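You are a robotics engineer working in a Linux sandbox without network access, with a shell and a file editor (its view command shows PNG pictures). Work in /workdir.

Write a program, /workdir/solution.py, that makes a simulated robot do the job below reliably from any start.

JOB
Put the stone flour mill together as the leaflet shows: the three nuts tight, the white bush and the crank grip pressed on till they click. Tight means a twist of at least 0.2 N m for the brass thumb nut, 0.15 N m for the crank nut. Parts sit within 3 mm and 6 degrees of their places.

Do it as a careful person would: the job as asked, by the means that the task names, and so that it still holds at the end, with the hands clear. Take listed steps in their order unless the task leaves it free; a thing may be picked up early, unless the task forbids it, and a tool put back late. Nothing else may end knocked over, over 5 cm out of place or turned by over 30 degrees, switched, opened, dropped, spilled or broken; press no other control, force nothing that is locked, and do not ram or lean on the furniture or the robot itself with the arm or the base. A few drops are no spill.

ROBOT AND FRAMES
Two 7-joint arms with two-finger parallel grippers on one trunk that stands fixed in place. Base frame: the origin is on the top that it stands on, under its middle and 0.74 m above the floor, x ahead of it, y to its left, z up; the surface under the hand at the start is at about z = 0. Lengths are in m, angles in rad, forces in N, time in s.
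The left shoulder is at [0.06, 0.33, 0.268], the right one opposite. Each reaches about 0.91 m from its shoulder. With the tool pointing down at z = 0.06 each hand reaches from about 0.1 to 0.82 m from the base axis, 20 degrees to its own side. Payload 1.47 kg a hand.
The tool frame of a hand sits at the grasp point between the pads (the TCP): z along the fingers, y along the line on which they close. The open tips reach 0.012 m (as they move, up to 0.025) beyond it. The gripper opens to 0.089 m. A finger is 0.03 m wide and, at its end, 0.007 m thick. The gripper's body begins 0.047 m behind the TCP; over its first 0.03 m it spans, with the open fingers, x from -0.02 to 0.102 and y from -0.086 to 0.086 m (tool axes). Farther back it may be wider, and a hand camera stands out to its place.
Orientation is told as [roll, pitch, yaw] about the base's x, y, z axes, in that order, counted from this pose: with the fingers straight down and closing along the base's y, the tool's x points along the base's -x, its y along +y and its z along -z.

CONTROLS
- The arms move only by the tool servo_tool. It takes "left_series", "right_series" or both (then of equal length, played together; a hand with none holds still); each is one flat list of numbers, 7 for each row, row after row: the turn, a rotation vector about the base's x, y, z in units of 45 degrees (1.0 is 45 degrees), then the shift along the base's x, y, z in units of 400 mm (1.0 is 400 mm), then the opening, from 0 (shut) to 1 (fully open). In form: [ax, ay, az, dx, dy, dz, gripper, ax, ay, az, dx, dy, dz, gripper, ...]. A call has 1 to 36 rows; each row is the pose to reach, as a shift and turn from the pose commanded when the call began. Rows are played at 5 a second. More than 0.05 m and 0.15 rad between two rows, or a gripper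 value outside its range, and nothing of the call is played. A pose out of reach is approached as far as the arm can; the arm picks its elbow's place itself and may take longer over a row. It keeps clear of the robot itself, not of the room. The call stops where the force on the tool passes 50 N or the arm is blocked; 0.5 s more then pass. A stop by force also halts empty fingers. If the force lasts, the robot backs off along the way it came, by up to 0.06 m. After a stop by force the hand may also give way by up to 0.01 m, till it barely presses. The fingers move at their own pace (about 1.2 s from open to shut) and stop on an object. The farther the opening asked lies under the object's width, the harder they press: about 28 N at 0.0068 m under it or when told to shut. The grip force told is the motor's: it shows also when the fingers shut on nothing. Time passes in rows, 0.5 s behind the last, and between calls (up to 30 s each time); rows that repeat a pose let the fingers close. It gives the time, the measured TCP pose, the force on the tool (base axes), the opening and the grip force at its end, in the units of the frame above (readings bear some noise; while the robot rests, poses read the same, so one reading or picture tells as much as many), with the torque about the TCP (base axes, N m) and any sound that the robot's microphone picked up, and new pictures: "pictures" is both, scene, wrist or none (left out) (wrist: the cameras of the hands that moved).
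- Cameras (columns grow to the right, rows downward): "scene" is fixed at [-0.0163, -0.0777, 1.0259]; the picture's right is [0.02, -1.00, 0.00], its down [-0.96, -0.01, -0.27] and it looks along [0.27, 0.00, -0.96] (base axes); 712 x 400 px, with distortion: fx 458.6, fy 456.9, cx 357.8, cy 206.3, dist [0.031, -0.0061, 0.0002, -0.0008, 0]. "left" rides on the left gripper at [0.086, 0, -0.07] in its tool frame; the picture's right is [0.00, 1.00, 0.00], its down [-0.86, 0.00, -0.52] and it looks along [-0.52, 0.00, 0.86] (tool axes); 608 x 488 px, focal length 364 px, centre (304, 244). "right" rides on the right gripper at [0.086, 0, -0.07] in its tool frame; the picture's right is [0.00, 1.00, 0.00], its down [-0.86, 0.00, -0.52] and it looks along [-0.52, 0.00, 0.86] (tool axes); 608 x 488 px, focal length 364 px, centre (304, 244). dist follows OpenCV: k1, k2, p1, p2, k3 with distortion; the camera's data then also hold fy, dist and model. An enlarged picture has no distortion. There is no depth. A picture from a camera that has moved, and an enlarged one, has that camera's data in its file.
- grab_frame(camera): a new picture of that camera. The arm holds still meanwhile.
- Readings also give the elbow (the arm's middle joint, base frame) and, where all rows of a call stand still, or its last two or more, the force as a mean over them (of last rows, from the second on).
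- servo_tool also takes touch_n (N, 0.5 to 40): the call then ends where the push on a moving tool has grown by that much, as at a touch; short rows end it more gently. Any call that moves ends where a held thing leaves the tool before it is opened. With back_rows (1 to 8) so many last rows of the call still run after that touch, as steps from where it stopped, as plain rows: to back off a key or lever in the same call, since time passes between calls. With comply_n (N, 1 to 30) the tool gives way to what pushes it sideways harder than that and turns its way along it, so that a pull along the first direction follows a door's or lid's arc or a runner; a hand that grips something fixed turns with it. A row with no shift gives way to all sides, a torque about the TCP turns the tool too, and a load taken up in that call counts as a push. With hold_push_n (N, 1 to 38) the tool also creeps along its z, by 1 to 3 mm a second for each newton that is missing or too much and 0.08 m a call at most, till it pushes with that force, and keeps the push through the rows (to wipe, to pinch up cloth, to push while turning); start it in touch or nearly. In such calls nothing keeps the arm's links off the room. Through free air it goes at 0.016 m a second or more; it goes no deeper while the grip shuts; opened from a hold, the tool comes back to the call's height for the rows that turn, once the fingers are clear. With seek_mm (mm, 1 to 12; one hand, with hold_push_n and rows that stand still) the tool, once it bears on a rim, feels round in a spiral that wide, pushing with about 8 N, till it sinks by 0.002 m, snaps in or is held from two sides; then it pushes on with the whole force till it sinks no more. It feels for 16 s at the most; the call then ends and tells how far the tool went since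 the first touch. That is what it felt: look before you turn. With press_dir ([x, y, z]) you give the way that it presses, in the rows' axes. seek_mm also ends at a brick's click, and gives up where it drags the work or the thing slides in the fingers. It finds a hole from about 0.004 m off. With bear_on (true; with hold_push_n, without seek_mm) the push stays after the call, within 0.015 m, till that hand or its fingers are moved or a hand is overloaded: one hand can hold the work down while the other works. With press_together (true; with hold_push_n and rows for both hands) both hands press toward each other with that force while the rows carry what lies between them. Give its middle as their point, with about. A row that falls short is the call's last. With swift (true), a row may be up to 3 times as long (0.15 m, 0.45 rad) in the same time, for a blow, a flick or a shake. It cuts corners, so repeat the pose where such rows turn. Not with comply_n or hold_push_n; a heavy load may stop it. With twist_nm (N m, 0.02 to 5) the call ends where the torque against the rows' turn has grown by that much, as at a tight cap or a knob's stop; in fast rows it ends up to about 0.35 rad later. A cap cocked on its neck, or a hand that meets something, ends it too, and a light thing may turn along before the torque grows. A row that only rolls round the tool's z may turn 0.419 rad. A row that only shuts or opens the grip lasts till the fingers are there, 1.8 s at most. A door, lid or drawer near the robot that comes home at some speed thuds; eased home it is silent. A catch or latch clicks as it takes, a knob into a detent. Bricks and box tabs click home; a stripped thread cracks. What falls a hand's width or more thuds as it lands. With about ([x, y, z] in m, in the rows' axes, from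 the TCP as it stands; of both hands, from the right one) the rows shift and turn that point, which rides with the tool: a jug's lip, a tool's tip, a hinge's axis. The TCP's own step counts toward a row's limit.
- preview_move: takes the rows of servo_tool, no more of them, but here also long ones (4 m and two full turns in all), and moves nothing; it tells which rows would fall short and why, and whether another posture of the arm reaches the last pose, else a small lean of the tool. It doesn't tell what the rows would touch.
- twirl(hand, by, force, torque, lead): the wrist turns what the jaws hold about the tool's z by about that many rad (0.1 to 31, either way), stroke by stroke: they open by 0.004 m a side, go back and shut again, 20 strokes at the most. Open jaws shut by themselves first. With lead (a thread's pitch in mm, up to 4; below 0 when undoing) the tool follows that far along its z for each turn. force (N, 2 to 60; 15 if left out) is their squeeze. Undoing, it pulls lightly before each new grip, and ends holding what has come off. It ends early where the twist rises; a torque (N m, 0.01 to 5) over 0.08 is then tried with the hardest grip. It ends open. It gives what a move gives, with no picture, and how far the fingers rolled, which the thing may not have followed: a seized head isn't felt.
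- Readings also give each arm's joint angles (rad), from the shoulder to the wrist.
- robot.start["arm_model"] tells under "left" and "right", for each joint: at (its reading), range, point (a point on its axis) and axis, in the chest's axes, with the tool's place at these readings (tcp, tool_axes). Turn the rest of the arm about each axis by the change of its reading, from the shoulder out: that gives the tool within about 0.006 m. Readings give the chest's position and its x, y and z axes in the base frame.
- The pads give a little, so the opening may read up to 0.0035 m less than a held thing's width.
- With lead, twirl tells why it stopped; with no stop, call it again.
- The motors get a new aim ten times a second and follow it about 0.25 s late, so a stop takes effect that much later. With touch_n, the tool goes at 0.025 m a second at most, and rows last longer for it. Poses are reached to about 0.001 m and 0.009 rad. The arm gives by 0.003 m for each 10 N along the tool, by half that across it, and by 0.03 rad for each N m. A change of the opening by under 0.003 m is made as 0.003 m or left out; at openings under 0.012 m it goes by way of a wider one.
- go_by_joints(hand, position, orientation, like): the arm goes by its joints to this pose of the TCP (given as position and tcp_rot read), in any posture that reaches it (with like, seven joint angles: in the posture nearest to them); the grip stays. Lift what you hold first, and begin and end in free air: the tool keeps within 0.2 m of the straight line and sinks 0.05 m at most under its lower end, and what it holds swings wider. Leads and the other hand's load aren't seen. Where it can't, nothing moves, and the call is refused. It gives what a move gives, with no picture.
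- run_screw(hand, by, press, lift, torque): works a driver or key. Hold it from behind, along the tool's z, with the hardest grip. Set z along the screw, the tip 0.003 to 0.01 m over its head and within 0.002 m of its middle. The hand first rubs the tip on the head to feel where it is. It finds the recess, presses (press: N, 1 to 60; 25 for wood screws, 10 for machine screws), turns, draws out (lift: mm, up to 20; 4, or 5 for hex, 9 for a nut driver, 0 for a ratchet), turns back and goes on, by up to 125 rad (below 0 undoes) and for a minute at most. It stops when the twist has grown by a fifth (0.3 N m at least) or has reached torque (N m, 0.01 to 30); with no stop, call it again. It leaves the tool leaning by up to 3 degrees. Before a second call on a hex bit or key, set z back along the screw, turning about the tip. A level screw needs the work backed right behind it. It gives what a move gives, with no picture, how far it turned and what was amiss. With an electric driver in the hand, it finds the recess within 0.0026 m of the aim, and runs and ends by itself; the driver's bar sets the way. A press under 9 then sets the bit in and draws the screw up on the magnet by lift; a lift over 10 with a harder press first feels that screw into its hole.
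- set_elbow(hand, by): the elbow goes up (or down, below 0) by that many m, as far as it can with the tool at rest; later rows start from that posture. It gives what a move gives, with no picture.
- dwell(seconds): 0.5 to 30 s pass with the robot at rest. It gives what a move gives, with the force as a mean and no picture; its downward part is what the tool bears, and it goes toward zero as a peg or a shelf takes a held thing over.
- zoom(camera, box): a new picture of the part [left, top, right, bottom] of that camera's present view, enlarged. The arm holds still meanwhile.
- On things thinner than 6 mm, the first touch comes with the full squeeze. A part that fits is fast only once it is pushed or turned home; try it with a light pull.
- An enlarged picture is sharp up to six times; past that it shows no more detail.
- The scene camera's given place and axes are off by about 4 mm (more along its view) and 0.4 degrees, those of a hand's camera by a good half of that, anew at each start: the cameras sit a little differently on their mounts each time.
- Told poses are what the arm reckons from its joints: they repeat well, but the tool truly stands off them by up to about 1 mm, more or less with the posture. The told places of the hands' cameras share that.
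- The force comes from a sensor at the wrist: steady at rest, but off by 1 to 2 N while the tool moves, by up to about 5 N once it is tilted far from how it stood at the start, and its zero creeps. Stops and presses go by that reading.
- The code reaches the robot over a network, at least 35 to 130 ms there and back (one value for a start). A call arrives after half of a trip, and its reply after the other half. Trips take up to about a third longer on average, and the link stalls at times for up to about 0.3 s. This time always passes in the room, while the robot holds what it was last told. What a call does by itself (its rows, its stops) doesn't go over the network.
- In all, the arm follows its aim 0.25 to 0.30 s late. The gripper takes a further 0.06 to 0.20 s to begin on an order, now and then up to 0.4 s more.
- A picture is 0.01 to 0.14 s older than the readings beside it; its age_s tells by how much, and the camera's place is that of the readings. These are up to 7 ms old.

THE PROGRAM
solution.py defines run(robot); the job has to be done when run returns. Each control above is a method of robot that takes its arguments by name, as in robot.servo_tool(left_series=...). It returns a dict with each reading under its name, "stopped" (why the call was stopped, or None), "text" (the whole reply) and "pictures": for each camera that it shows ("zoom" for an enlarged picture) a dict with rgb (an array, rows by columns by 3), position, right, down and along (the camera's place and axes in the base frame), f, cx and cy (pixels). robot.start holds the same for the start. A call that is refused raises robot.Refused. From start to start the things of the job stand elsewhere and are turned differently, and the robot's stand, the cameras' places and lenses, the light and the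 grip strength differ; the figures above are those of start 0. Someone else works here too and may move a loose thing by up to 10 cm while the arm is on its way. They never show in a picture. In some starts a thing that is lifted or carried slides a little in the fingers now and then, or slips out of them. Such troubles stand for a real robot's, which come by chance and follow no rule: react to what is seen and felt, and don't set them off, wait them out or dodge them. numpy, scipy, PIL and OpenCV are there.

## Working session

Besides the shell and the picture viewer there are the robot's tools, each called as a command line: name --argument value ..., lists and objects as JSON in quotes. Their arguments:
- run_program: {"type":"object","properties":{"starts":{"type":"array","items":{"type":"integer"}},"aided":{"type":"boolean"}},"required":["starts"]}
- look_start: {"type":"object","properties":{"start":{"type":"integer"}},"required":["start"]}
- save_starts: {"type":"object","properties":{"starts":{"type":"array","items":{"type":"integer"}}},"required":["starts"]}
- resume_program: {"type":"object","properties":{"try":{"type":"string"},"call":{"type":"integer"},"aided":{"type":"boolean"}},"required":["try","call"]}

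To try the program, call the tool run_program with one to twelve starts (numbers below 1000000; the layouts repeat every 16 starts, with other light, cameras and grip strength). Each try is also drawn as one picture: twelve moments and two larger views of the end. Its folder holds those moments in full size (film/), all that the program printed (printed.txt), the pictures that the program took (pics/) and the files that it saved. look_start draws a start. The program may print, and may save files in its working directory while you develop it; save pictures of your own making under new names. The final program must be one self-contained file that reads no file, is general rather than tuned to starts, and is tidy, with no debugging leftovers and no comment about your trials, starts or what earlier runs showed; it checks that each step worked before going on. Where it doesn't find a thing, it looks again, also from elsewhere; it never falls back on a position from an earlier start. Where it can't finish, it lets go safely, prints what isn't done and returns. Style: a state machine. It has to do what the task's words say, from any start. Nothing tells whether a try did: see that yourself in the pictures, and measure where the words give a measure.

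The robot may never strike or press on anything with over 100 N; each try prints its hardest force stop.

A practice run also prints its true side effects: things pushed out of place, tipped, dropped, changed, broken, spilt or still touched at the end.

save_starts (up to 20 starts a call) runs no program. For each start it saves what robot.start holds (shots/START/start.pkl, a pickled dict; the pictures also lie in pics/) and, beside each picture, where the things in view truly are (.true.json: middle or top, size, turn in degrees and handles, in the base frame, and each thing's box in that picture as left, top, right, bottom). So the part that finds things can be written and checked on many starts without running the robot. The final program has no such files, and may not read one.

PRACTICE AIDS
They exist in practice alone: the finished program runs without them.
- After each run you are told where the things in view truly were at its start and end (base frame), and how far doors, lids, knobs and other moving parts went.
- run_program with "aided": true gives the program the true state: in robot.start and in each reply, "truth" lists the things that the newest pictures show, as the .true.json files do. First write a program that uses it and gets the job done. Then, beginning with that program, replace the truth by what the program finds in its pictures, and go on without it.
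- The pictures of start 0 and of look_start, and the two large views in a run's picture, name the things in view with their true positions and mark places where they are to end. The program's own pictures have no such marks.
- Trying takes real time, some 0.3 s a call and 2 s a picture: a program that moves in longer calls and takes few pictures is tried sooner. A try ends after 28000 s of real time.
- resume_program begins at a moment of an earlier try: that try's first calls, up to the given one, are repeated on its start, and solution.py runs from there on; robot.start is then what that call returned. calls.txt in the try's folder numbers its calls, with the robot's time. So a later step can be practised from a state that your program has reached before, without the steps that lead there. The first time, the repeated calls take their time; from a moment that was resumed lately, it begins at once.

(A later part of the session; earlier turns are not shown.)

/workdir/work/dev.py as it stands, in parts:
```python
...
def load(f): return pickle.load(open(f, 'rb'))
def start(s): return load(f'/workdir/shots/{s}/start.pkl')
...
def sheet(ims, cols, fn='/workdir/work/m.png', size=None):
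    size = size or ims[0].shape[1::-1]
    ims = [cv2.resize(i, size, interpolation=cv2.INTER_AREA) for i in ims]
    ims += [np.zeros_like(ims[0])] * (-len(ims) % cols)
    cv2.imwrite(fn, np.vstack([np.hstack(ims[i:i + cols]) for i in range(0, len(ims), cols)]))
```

View /workdir/work/leaf_a.png

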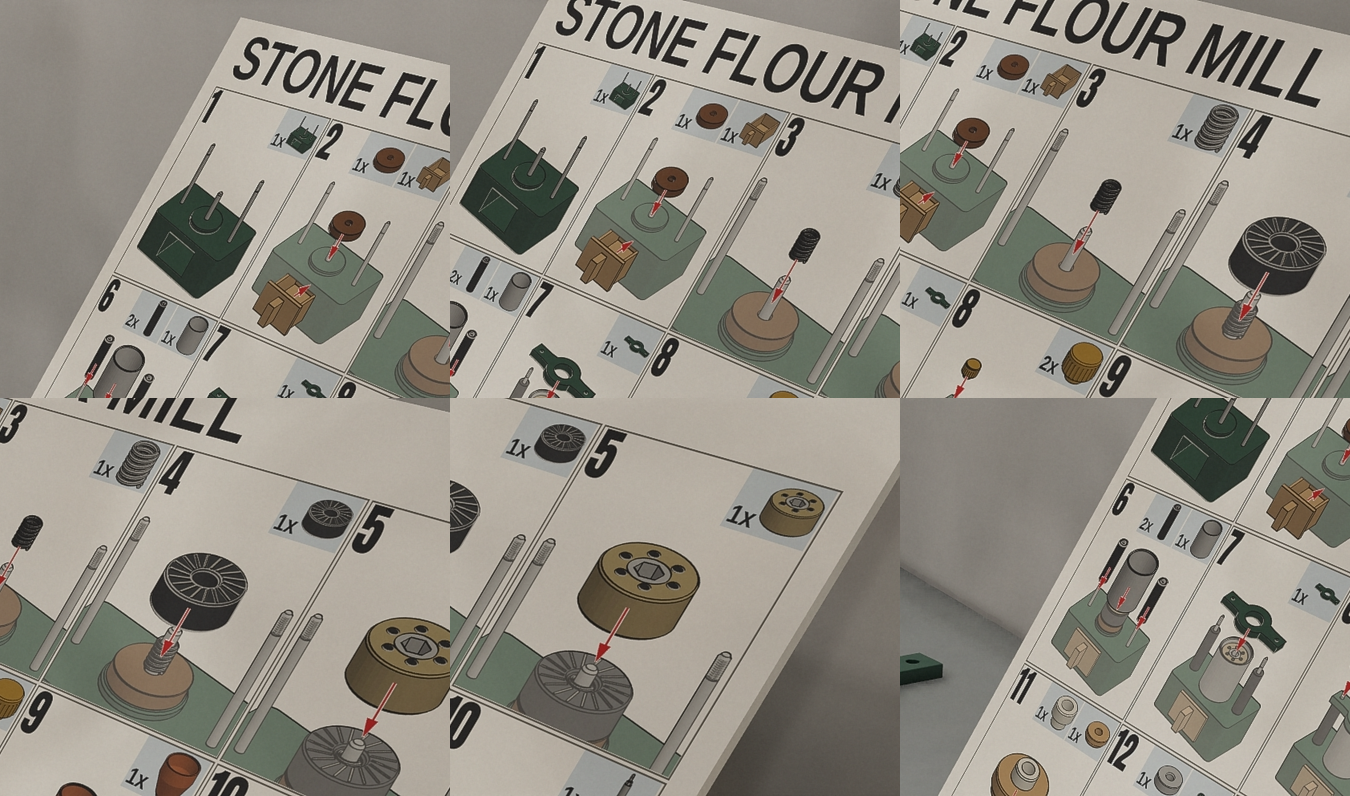

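View /workdir/start0/pics/000_scene.png

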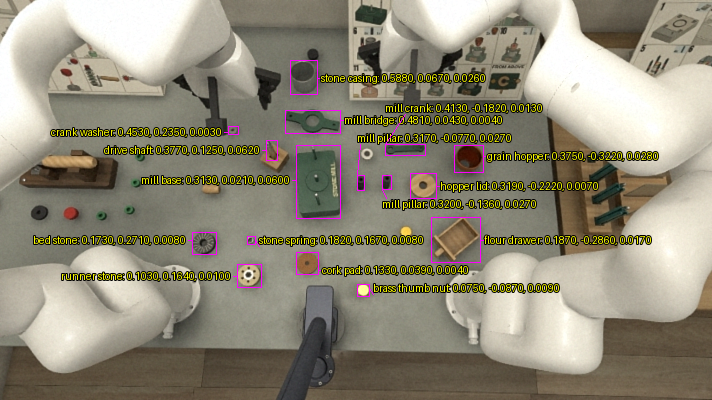

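```bash
cd /workdir; ls shots/0 shots/0/pics; python3 -c "
import json
for k in ['scene','left','right']:
    d=json.load(open(f'shots/0/pics/000_{k}.true.json'))
    print(k, json.dumps(d)[:2500])
"; ls runs/009_start0 runs/009_start0/*
```

```text
shots/0:
pics
start.pkl

shots/0/pics:
000_left.json
000_left.png
000_left.true.json
000_right.json
000_right.png
000_right.true.json
000_scene.json
000_scene.png
000_scene.true.json
scene {"time_s": 0.0, "things": [{"name": "mill base", "centre": [0.313, 0.021, 0.06], "size": [0.144, 0.09, 0.119], "yaw": 7.0, "tilt": 0, "foot_top_z": [0.0, 0.119], "box": [296, 145, 340, 218]}, {"name": "flour drawer", "centre": [0.187, -0.286, 0.017], "size": [0.068, 0.106, 0.033], "yaw": -141.0, "tilt": 0, "foot_top_z": [0.0, 0.033], "box": [431, 217, 480, 262]}, {"name": "cork pad", "centre": [0.133, 0.039, 0.004], "size": [0.047, 0.047, 0.008], "yaw": 16.0, "tilt": 0, "foot_top_z": [0.0, 0.008], "box": [296, 252, 318, 274]}, {"name": "bed stone", "centre": [0.173, 0.271, 0.008], "size": [0.047, 0.047, 0.016], "yaw": -176.0, "tilt": 0, "foot_top_z": [0.0, 0.016], "box": [192, 232, 216, 254]}, {"name": "stone spring", "centre": [0.182, 0.167, 0.008], "size": [0.013, 0.013, 0.016], "yaw": 134.0, "tilt": 0, "foot_top_z": [0.0, 0.017], "box": [247, 236, 255, 244]}, {"name": "runner stone", "centre": [0.103, 0.164, 0.01], "size": [0.047, 0.047, 0.02], "yaw": -118.0, "tilt": 0, "foot_top_z": [0.0, 0.02], "box": [237, 264, 261, 287]}, {"name": "stone casing", "centre": [0.588, 0.067, 0.026], "size": [0.059, 0.059, 0.053], "yaw": -161.0, "tilt": 0, "foot_top_z": [0.0, 0.053], "box": [290, 60, 317, 94]}, {"name": "mill pillar", "centre": [0.32, -0.136, 0.027], "size": [0.017, 0.017, 0.053], "yaw": 153.0, "tilt": 0, "foot_top_z": [0.0, 0.053], "box":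 [382, 175, 391, 189]}, {"name": "mill pillar", "centre": [0.317, -0.077, 0.027], "size": [0.017, 0.017, 0.053], "yaw": 51.0, "tilt": 0, "foot_top_z": [0.0, 0.053], "box": [357, 175, 364, 190]}, {"name": "mill bridge", "centre": [0.481, 0.043, 0.004], "size": [0.13, 0.059, 0.008], "yaw": 79.0, "tilt": 0, "foot_top_z": [0.0, 0.008], "box": [285, 110, 340, 133]}, {"name": "grain hopper", "centre": [0.375, -0.322, 0.028], "size": [0.059, 0.059, 0.056], "yaw": -171.0, "tilt": 0, "foot_top_z": [0.0, 0.056], "box": [454, 145, 483, 172]}, {"name": "hopper lid", "centre": [0.319, -0.222, 0.007], "size": [0.059, 0.059, 0.014], "yaw": 124.0, "tilt": 0, "foot_top_z": [0.0, 0.014], "box": [410, 173, 436, 198]}, {"name": "drive shaft", "centre": [0.377, 0.125, 0.062], "size": [0.014, 0.014, 0.114], "yaw": -120.0, "tilt": 0, "foot_top_z": [0.005, 0.12], "box": [266, 140, 277, 160]}, {"name": "mill crank", "centre": [0.413, -0.182, 0.013], "size": [0.092, 0.025, 0.026], "yaw": -87.0, "tilt": 0, "foot_top_z": [0.0, 0.026], "box": [385, 144, 425, 155]}, {"name": "crank washer", "centre": [0.453, 0.235, 0.003], "size": [0.021, 0.021, 0.0
left {"time_s": 0.0, "things": [{"name": "mill base", "centre": [0.313, 0.021, 0.06], "size": [0.144, 0.09, 0.119], "yaw": 7.0, "tilt": 0, "foot_top_z": [0.0, 0.119], "box": [89, 0, 240, 160]}, {"name": "flour drawer", "centre": [0.187, -0.286, 0.017], "size": [0.068, 0.106, 0.033], "yaw": -141.0, "tilt": 0, "foot_top_z": [0.0, 0.033]}, {"name": "cork pad", "centre": [0.133, 0.039, 0.004], "size": [0.047, 0.047, 0.008], "yaw": 16.0, "tilt": 0, "foot_top_z": [0.0, 0.008]}, {"name": "bed stone", "centre": [0.173, 0.271, 0.008], "size": [0.047, 0.047, 0.016], "yaw": -176.0, "tilt": 0, "foot_top_z": [0.0, 0.016]}, {"name": "stone spring", "centre": [0.182, 0.167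, 0.008], "size": [0.013, 0.013, 0.016], "yaw": 134.0, "tilt": 0, "foot_top_z": [0.0, 0.017]}, {"name": "runner stone", "centre": [0.103, 0.164, 0.01], "size": [0.047, 0.047, 0.02], "yaw": -118.0, "tilt": 0, "foot_top_z": [0.0, 0.02]}, {"name": "stone casing", "centre": [0.588, 0.067, 0.026], "size": [0.059, 0.059, 0.053], "yaw": -161.0, "tilt": 0, "foot_top_z": [0.0, 0.053], "box": [220, 272, 272, 334]}, {"name": "mill pillar", "centre": [0.32, -0.136, 0.027], "size": [0.017, 0.017, 0.053], "yaw": 153.0, "tilt": 0, "foot_top_z": [0.0, 0.053], "box": [0, 61, 31, 87]}, {"name": "mill pillar", "centre": [0.317, -0.077, 0.027], "size": [0.017, 0.017, 0.053], "yaw": 51.0, "tilt": 0, "foot_top_z": [0.0, 0.053], "box": [36, 57, 90, 85]}, {"name": "mill bridge", "centre": [0.481, 0.043, 0.004], "size": [0.13, 0.059, 0.008], "yaw": 79.0, "tilt": 0, "foot_top_z": [0.0, 0.008], "box": [166, 197, 279, 244]}, {"name": "grain hopper", "centre": [0.375, -0.322, 0.028], "size": [0.059, 0.059, 0.056], "yaw": -171.0, "tilt": 0, "foot_top_z": [0.0, 0.056]}, {"name": "hopper lid", "centre": [0.319, -0.222, 0.007], "size": [0.059, 0.059, 0.014], "yaw": 124.0, "tilt": 0, "foot_top_z": [0.0, 0.014]}, {"name": "drive shaft", "centre": [0.377, 0.125, 0.062], "size": [0.014, 0.014, 0.114], "yaw": -120.0, "tilt": 0, "foot_top_z": [0.005, 0.12], "box": [278, 129, 297, 174]}, {"name": "mill crank", "centre": [0.413, -0.182, 0.013], "size": [0.092, 0.025, 0.026], "yaw": -87.0, "tilt": 0, "foot_top_z": [0.0, 0.026], "box": [0, 151, 55, 175]}, {"name": "crank washer", "centre": [0.453, 0.235, 0.003], "size": [0.021, 0.021, 0.005], "yaw": -80.0, "tilt": 0, "foot_top_z": [0.0, 0.005], "box": [376, 190, 396, 209]}, {"name": "brass thumb nut", "centre": [0.075, -0.087, 0.009], "size": [0.025, 0.025, 0.017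], "yaw": 62.0, "tilt": 0, "foot_top_z
right {"time_s": 0.0, "things": [{"name": "mill base", "centre": [0.313, 0.021, 0.06], "size": [0.144, 0.09, 0.119], "yaw": 7.0, "tilt": 0, "foot_top_z": [0.0, 0.119], "box": [458, 0, 608, 79]}, {"name": "flour drawer", "centre": [0.187, -0.286, 0.017], "size": [0.068, 0.106, 0.033], "yaw": -141.0, "tilt": 0, "foot_top_z": [0.0, 0.033]}, {"name": "cork pad", "centre": [0.133, 0.039, 0.004], "size": [0.047, 0.047, 0.008], "yaw": 16.0, "tilt": 0, "foot_top_z": [0.0, 0.008]}, {"name": "bed stone", "centre": [0.173, 0.271, 0.008], "size": [0.047, 0.047, 0.016], "yaw": -176.0, "tilt": 0, "foot_top_z": [0.0, 0.016]}, {"name": "stone spring", "centre": [0.182, 0.167, 0.008], "size": [0.013, 0.013, 0.016], "yaw": 134.0, "tilt": 0, "foot_top_z": [0.0, 0.017]}, {"name": "runner stone", "centre": [0.103, 0.164, 0.01], "size": [0.047, 0.047, 0.02], "yaw": -118.0, "tilt": 0, "foot_top_z": [0.0, 0.02]}, {"name": "stone casing", "centre": [0.588, 0.067, 0.026], "size": [0.059, 0.059, 0.053], "yaw": -161.0, "tilt": 0, "foot_top_z": [0.0, 0.053], "box": [463, 235, 540, 305]}, {"name": "mill pillar", "centre": [0.32, -0.136, 0.027], "size": [0.017, 0.017, 0.053], "yaw": 153.0, "tilt": 0, "foot_top_z": [0.0, 0.053]}, {"name": "mill pillar", "centre": [0.317, -0.077, 0.027], "size": [0.017, 0.017, 0.053], "yaw": 51.0, "tilt": 0, "foot_top_z": [0.0, 0.053]}, {"name": "mill bridge", "centre": [0.481, 0.043, 0.004], "size": [0.13, 0.059, 0.008], "yaw": 79.0, "tilt": 0, "foot_top_z": [0.0, 0.008], "box": [430, 143, 561, 201]}, {"name": "grain hopper", "centre": [0.375, -0.322, 0.028], "size": [0.059, 0.059, 0.056], "yaw": -171.0, "tilt": 0, "foot_top_z": [0.0, 0.056], "box": [40, 14, 134, 103]}, {"name": "hopper lid", "centre": [0.319, -0.222, 0.007], "size":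 [0.059, 0.059, 0.014], "yaw": 124.0, "tilt": 0, "foot_top_z": [0.0, 0.014], "box": [188, 0, 252, 21]}, {"name": "drive shaft", "centre": [0.377, 0.125, 0.062], "size": [0.014, 0.014, 0.114], "yaw": -120.0, "tilt": 0, "foot_top_z": [0.005, 0.12]}, {"name": "mill crank", "centre": [0.413, -0.182, 0.013], "size": [0.092, 0.025, 0.026], "yaw": -87.0, "tilt": 0, "foot_top_z": [0.0, 0.026], "box": [224, 85, 325, 115]}, {"name": "crank washer", "centre": [0.453, 0.235, 0.003], "size": [0.021, 0.021, 0.005], "yaw": -80.0, "tilt": 0, "foot_top_z": [0.0, 0.005]}, {"name": "brass thumb nut", "centre": [0.075, -0.087, 0.009], "size": [0.025, 0.025, 0.017], "yaw": 62.0, "tilt": 0, "foot_top_z": [0.0, 0.017]}]}
runs/009_start0/calls.txt
runs/009_start0/film.png
runs/009_start0/printed.txt
runs/009_start0/solution.py
runs/009_start0/survey.pkl

runs/009_start0:
calls.txt
film
film.png
pics
printed.txt
solution.py
survey.pkl

runs/009_start0/film:
00_0s.png
01_0s.png
02_0s.png
03_7s.png
04_7s.png
05_7s.png
06_7s.png
07_7s.png
08_7s.png
09_11s.png
10_11s.png
11_11s.png

runs/009_start0/pics:
000_left.json
000_left.png
000_right.json
000_right.png
000_scene.json
000_scene.png
002_left.json
002_left.png
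002_right.json
002_right.png
003_left.json
003_left.png
003_right.json
003_right.png
005_left.json
005_left.png
005_right.json
005_right.png
006_left.json
006_left.png
006_right.json
006_right.png
007_left.json
007_left.png
007_right.json
007_right.png
```

View /workdir/work/leaf_b.png

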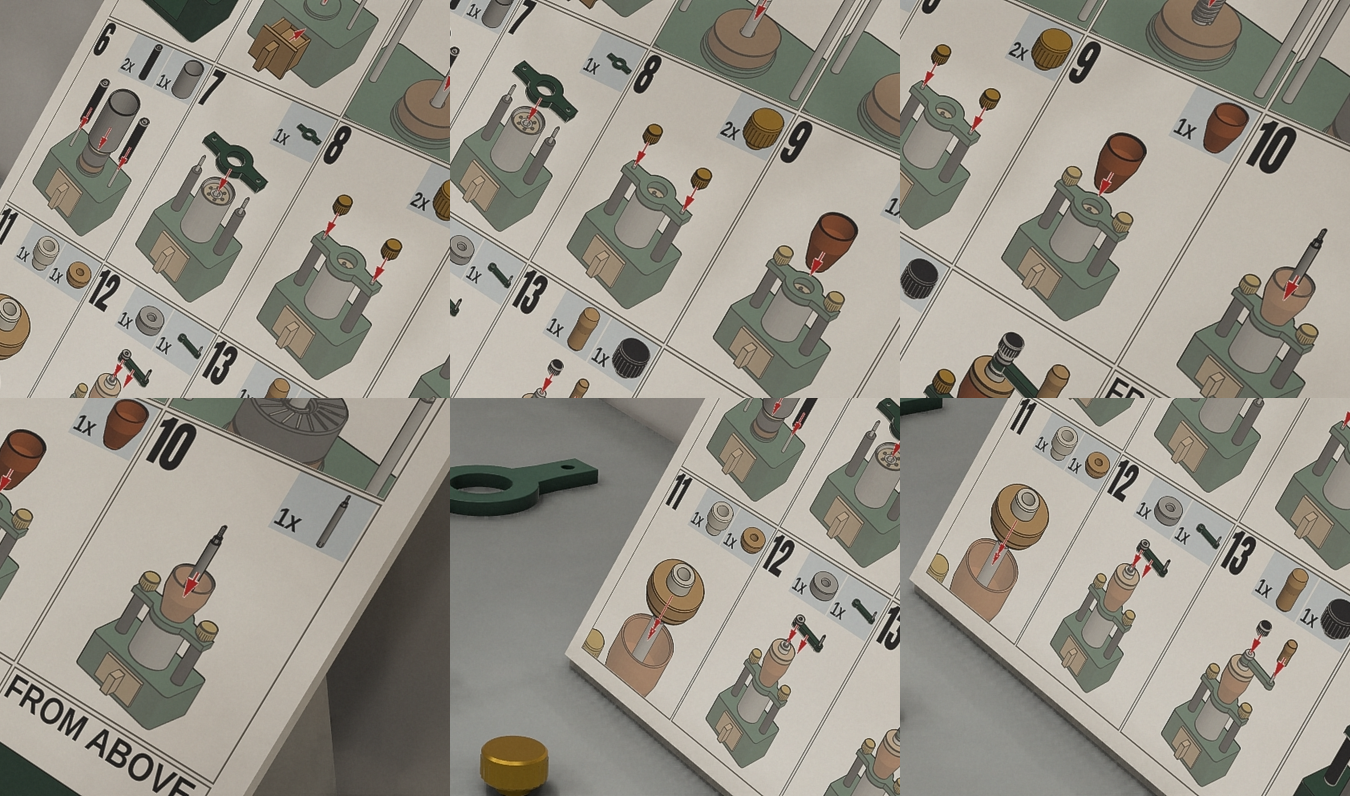

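View /workdir/work/leaf_c.png

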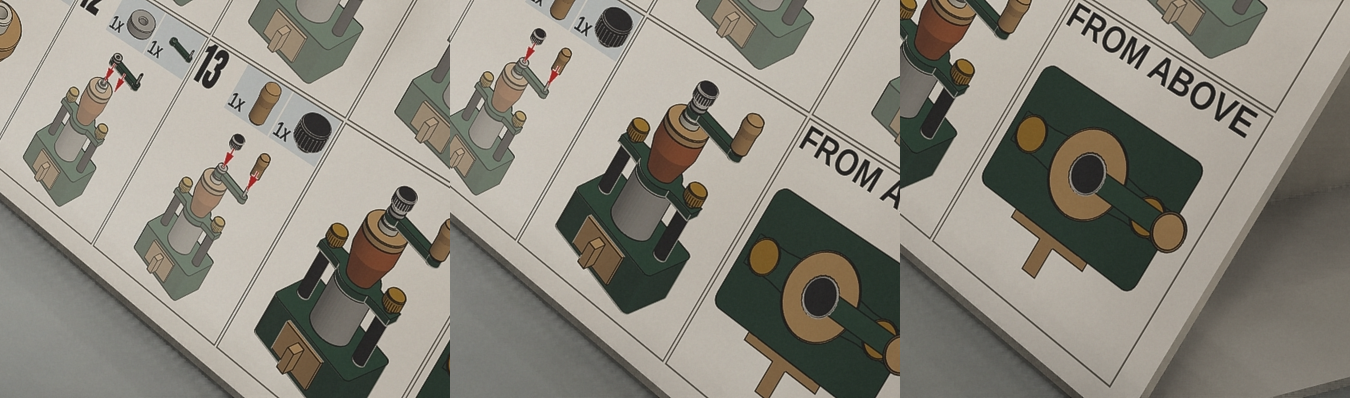

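```bash
cd /workdir/work; cat > t1.py <<'E'
from dev import *
sizes={}
for s in range(16):
    d=start(s)
    T={}
    for k in ('scene','left','right'):
        for t in json.load(open(f'/workdir/shots/{s}/pics/000_{k}.true.json'))['things']:
            T[(t['name'],tuple(t['centre']))]=t
            sizes.setdefault(t['name'],set()).add(tuple(t['size']))
    b=[t for t in T.values() if t['name']=='mill base'][0]
    x,y=b['centre'][:2]
    P=np.array([t['centre'] for t in T.values()])
    print(s,'L',np.round(d['left_position'],2),np.round(d['left_tcp_rot'],2),'R',np.round(d['right_position'],2),np.round(d['right_tcp_rot'],2),'base',x,y,b['yaw'],'rL %.2f rR %.2f'%(math.hypot(x-.06,y-.33),math.hypot(x-.06,y+.33)),len(T),'x',P[:,0].min(),P[:,0].max(),'y',P[:,1].min(),P[:,1].max())
for k,v in sizes.items(): print(k,v)
d=start(0); print([k for k in d]); print(d['arm_model']['left'])
print([np.round(start(s)['chest position'],3) for s in range(16)])
E
python3 t1.py
```

```text
0 L [0.37 0.14 0.32] [0. 0. 0.] R [ 0.44 -0.15  0.29] [0. 0. 0.] base 0.313 0.021 7.0 rL 0.40 rR 0.43 16 x 0.075 0.588 y -0.322 0.271
1 L [0.38 0.27 0.31] [ 0. -0.  0.] R [ 0.38 -0.08  0.36] [-0.  0. -0.] base 0.359 0.025 -86.0 rL 0.43 rR 0.46 16 x 0.059 0.579 y -0.242 0.423
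2 L [0.37 0.13 0.37] [-0.  0.  0.] R [ 0.35 -0.18  0.34] [0. 0. 0.] base 0.324 0.064 -20.0 rL 0.37 rR 0.47 16 x 0.12 0.508 y -0.298 0.432
3 L [0.38 0.08 0.31] [ 0. -0.  0.] R [ 0.44 -0.3   0.26] [0. 0. 0.] base 0.353 -0.084 114.0 rL 0.51 rR 0.38 16 x 0.163 0.547 y -0.405 0.282
4 L [0.37 0.14 0.34] [0. 0. 0.] R [ 0.43 -0.16  0.29] [ 0.  0. -0.] base 0.351 0.034 -91.0 rL 0.42 rR 0.47 16 x 0.133 0.489 y -0.365 0.357
5 L [0.37 0.13 0.33] [0. 0. 0.] R [ 0.44 -0.21  0.27] [0. 0. 0.] base 0.221 0.074 -171.0 rL 0.30 rR 0.43 16 x 0.071 0.52 y -0.335 0.379
6 L [0.46 0.   0.32] [ 0. -0. -0.] R [ 0.19 -0.71  0.27] [0. 0. 0.] base 0.58 -0.131 9.0 rL 0.69 rR 0.56 16 x 0.073 0.58 y -0.653 0.131
7 L [0.38 0.07 0.36] [-0.  0.  0.] R [ 0.41 -0.34  0.26] [-0.  0.  0.] base 0.351 -0.073 -97.0 rL 0.50 rR 0.39 16 x 0.08 0.558 y -0.433 0.277
8 L [0.45 0.29 0.26] [0. 0. 0.] R [ 0.45 -0.09  0.27] [ 0.  0. -0.] base 0.366 0.172 -89.0 rL 0.34 rR 0.59 16 x 0.117 0.5 y -0.162 0.461
9 L [0.49 0.35 0.26] [0. 0. 0.] R [ 0.39 -0.06  0.32] [ 0.  0. -0.] base 0.284 0.123 -85.0 rL 0.30 rR 0.51 16 x 0.089 0.612 y -0.153 0.359
10 L [0.37 0.12 0.33] [0. 0. 0.] R [ 0.44 -0.15  0.26] [ 0. -0.  0.] base 0.339 0.039 153.0 rL 0.40 rR 0.46 16 x 0.211 0.656 y -0.322 0.311
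11 L [0.38 0.11 0.31] [ 0. -0. -0.] R [ 0.35 -0.17  0.35] [0. 0. 0.] base 0.084 -0.158 -153.0 rL 0.49 rR 0.17 16 x 0.084 0.615 y -0.294 0.414
12 L [0.38 0.1  0.3 ] [ 0.  0. -0.] R [ 0.38 -0.26  0.34] [-0.  0.  0.] base 0.324 -0.069 -97.0 rL 0.48 rR 0.37 16 x 0.14 0.67 y -0.469 0.304
13 L [0.38 0.27 0.32] [ 0. -0.  0.] R [ 0.46 -0.05  0.26] [0. 0. 0.] base 0.297 0.095 -88.0 rL 0.33 rR 0.49 16 x 0.097 0.524 y -0.23 0.433
14 L [0.46 0.07 0.26] [0. 0. 0.] R [ 0.37 -0.28  0.31] [0. 0. 0.] base 0.35 -0.088 -96.0 rL 0.51 rR 0.38 16 x 0.156 0.575 y -0.462 0.299
15 L [0.37 0.12 0.35] [0. 0. 0.] R [ 0.4  -0.23  0.29] [0. 0. 0.] base 0.197 -0.001 178.0 rL 0.36 rR 0.36 16 x 0.098 0.607 y -0.327 0.389
mill base {(0.144, 0.09, 0.119)}
flour drawer {(0.068, 0.106, 0.033)}
cork pad {(0.047, 0.047, 0.008)}
bed stone {(0.047, 0.047, 0.016)}
stone spring {(0.013, 0.013, 0.016)}
runner stone {(0.047, 0.047, 0.02)}
stone casing {(0.059, 0.059, 0.053)}
mill pillar {(0.017, 0.017, 0.053)}
mill bridge {(0.13, 0.059, 0.008)}
grain hopper {(0.059, 0.059, 0.056)}
hopper lid {(0.059, 0.059, 0.014)}
drive shaft {(0.014, 0.014, 0.114)}
mill crank {(0.092, 0.025, 0.026)}
crank washer {(0.021, 0.021, 0.005)}
brass thumb nut {(0.025, 0.025, 0.017)}
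shaft bush {(0.026, 0.026, 0.016)}
crank nut {(0.027, 0.027, 0.017)}
['stopped', 'text', 't', 'left_position', 'left_tcp_rot', 'left_wrist_force', 'left_moment', 'left_gripper_width', 'left_gripper_force', 'left_joint angles', 'left_elbow', 'right_position', 'right_tcp_rot', 'right_wrist_force', 'right_moment', 'right_gripper_width', 'right_gripper_force', 'right_joint angles', 'right_elbow', 'chest position', 'chest axes', 'pictures', 'arm_model']
{'at': [0.79971, -0.40719, -0.19495, 2.167, -0.07837, 1.37514, -2.50612], 'range': [[-3.05433, 3.05433], [-2.02458, 2.05949], [-3.05433, 3.05433], [-0.05236, 3.15905], [-3.05433, 3.05433], [-1.65806, 3.10669], [-3.05433, 3.05433]], 'point': [[0.06, 0.33, 0.0], [0.06, 0.33, 0.0], [-0.0208, 0.4132, 0.2691], [0.0194, 0.3864, 0.2895], [0.3054, 0.1829, 0.2988], [0.3054, 0.1829, 0.2988], [0.3666, 0.1377, 0.2018]], 'axis': [[0.0, 0.0, -1.0], [0.7172, 0.6969, 0.0], [0.2759, -0.284, -0.9183], [0.5797, 0.8112, -0.0767], [-0.7894, 0.5825, 0.1941], [0.5938, 0.8046, 0.0002], [-0.0003, 0.0001, 1.0]], 'slides': [False, False, False, False, False, False, False], 'tcp': [0.3667, 0.1377, 0.052], 'tool_axes': [[-1.0, 0.0002, -0.0003], [0.0002, 1.0, -0.0001], [0.0003, -0.0001, -1.0]]}
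[array([-0.   , -0.   ,  0.268]), array([-0.   , -0.   ,  0.268]), array([-0.   , -0.   ,  0.268]), array([0.   , 0.   , 0.268]), array([-0.   ,  0.   ,  0.268]), array([ 0.   , -0.   ,  0.268]), array([ 0.   , -0.   ,  0.268]), array([-0.   , -0.   ,  0.268]), array([-0.   , -0.   ,  0.268]), array([-0.   ,  0.   ,  0.268]), array([ 0.   , -0.   ,  0.268]), array([-0.   , -0.   ,  0.268]), array([0.   , 0.   , 0.268]), array([0.   , 0.   , 0.268]), array([-0.   , -0.   ,  0.268]), array([0.   , 0.   , 0.268])]
```

```bash
cd /workdir; df -h . | tail -1; du -sh runs; cat runs/009_start0/calls.txt | head -20; python3 - <<'E'
import pickle
d=pickle.load(open('/workdir/shots/9/start.pkl','rb'))
print(d['text'][:1500])
print({k:v for k,v in d['pictures']['left'].items() if k!='rgb'})
for s in range(16):
    d=pickle.load(open(f'/workdir/shots/{s}/start.pkl','rb'))
    print(s,d['left_joint angles'],d['right_joint angles'], d['pictures']['left']['f'], d['pictures']['right']['f'])
E
```

```text
/dev/vda        252G  1.7G   80G   2% /
199M	runs
1 1.2 s servo_tool
2 4.5 s servo_tool
3 6.7 s servo_tool
4 8.1 s servo_tool
5 9.6 s servo_tool
6 11.1 s servo_tool
t: 0.0
left_position: [0.4853, 0.3466, 0.2611]
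left_tcp_rot: [0.0, 0.001, 0.002]
left_wrist_force: [0.0, 0.0, 0.0]
left_moment: [0.0, 0.0, 0.0]
left_gripper_width: 0.0888
left_gripper_force: 0.1
left_joint angles: [-1.436, 1.127, 2.007, 2.035, -0.976, 1.719, -2.396]
left_elbow: [0.1411, 0.5759, 0.4139]
right_position: [0.3875, -0.0572, 0.3234]
right_tcp_rot: [0.0, 0.0, -0.002]
right_wrist_force: [0.0, 0.0, 0.0]
right_moment: [0.0, 0.0, 0.0]
right_gripper_width: 0.0888
right_gripper_force: 0.0
right_joint angles: [0.606, -0.182, 0.08, 1.96, 0.014, 1.361, -2.459]
right_elbow: [0.0569, -0.3269, 0.5658]
chest position: [-0.0001, 0.0002, 0.268]
chest axes: [[1.0, 0.0, 0.0], [0.0, 1.0, 0.0], [0.0, 0.0, 1.0]]
{'position': array([0.3984, 0.3474, 0.3307]), 'right': array([-2.1e-03,  1.0e+00, -3.0e-04]), 'down': array([0.8558, 0.0019, 0.5173]), 'along': array([ 0.5173,  0.0009, -0.8558]), 'f': 363.5, 'cx': 304.0, 'cy': 244.0, 'age_s': 0.032}
0 [0.799, -0.407, -0.195, 2.168, -0.079, 1.375, -2.506] [1.431, -0.351, -0.862, 2.073, -0.274, 1.312, -2.47] 363.5 363.5
1 [1.299, -0.846, -0.747, 2.269, -0.536, 1.566, -2.391] [0.693, -0.23, -0.033, 1.894, -0.007, 1.48, -2.477] 363.5 363.5
2 [0.831, -0.367, -0.201, 2.004, -0.07, 1.497, -2.494] [1.075, -0.59, -0.428, 2.189, -0.234, 1.503, -2.412] 363.5 363.5
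3 [0.733, -0.23, -0.061, 2.046, -0.016, 1.325, -2.464] [1.326, -0.693, -1.002, 2.239, -0.581, 1.363, -2.557] 363.5 363.5
4 [0.817, -0.403, -0.202, 2.098, -0.08, 1.44, -2.503] [1.426, -0.382, -0.862, 2.098, -0.297, 1.311, -2.461] 363.5 363.5
5 [1.066, -0.421, -0.398, 2.114, -0.161, 1.422, -2.414] [1.703, -0.716, -1.087, 2.14, -0.628, 1.421, -2.293] 363.5 363.5
6 [0.503, 0.145, 0.202, 1.592, -0.03, 1.407, -2.436] [-1.21, -0.257, -0.028, 2.182, -0.009, 1.216, 1.908] 363.5 363.5
7 [0.73, -0.215, -0.052, 1.897, -0.007, 1.457, -2.461] [1.222, -0.874, -0.939, 2.316, -0.672, 1.47, -2.557] 363.5 363.5
8 [1.642, -1.021, -1.075, 2.176, -0.848, 1.607, -2.309] [0.459, -0.049, 0.084, 1.99, 0.007, 1.201, -2.601] 363.5 363.5
9 [-1.436, 1.127, 2.007, 2.035, -0.976, 1.719, -2.396] [0.606, -0.182, 0.08, 1.96, 0.014, 1.361, -2.459] 363.5 363.5
10 [0.81, -0.356, -0.182, 2.094, -0.063, 1.4, -2.492] [1.414, -0.298, -0.873, 2.145, -0.244, 1.203, -2.489] 363.5 363.5
11 [0.798, -0.321, -0.159, 2.133, -0.054, 1.326, -2.484] [1.079, -0.552, -0.424, 2.157, -0.218, 1.499, -2.414] 363.5 363.5
12 [0.82, -0.288, -0.164, 2.121, -0.051, 1.306, -2.468] [1.304, -0.752, -0.721, 2.147, -0.468, 1.606, -2.424] 363.5 363.5
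13 [1.271, -0.794, -0.723, 2.225, -0.494, 1.569, -2.423] [0.953, 0.038, -0.353, 1.906, 0.016, 1.199, -2.548] 363.5 363.5
14 [0.49, 0.002, 0.091, 1.955, 0.0, 1.185, -2.56] [1.22, -0.864, -0.707, 2.292, -0.517, 1.578, -2.431] 363.5 363.5
15 [0.82, -0.36, -0.19, 2.054, -0.068, 1.442, -2.491] [1.306, -0.644, -0.784, 2.238, -0.443, 1.41, -2.433] 363.5 363.5
```

```bash
cd /workdir/work; cat > t2.py <<'E'
from dev import *
ims=[start(s)['pictures']['scene']['rgb'][:,:,::-1] for s in range(16)]
sheet(ims,4,size=(480,270))
E
python3 t2.py
```

```text
(no output)
```

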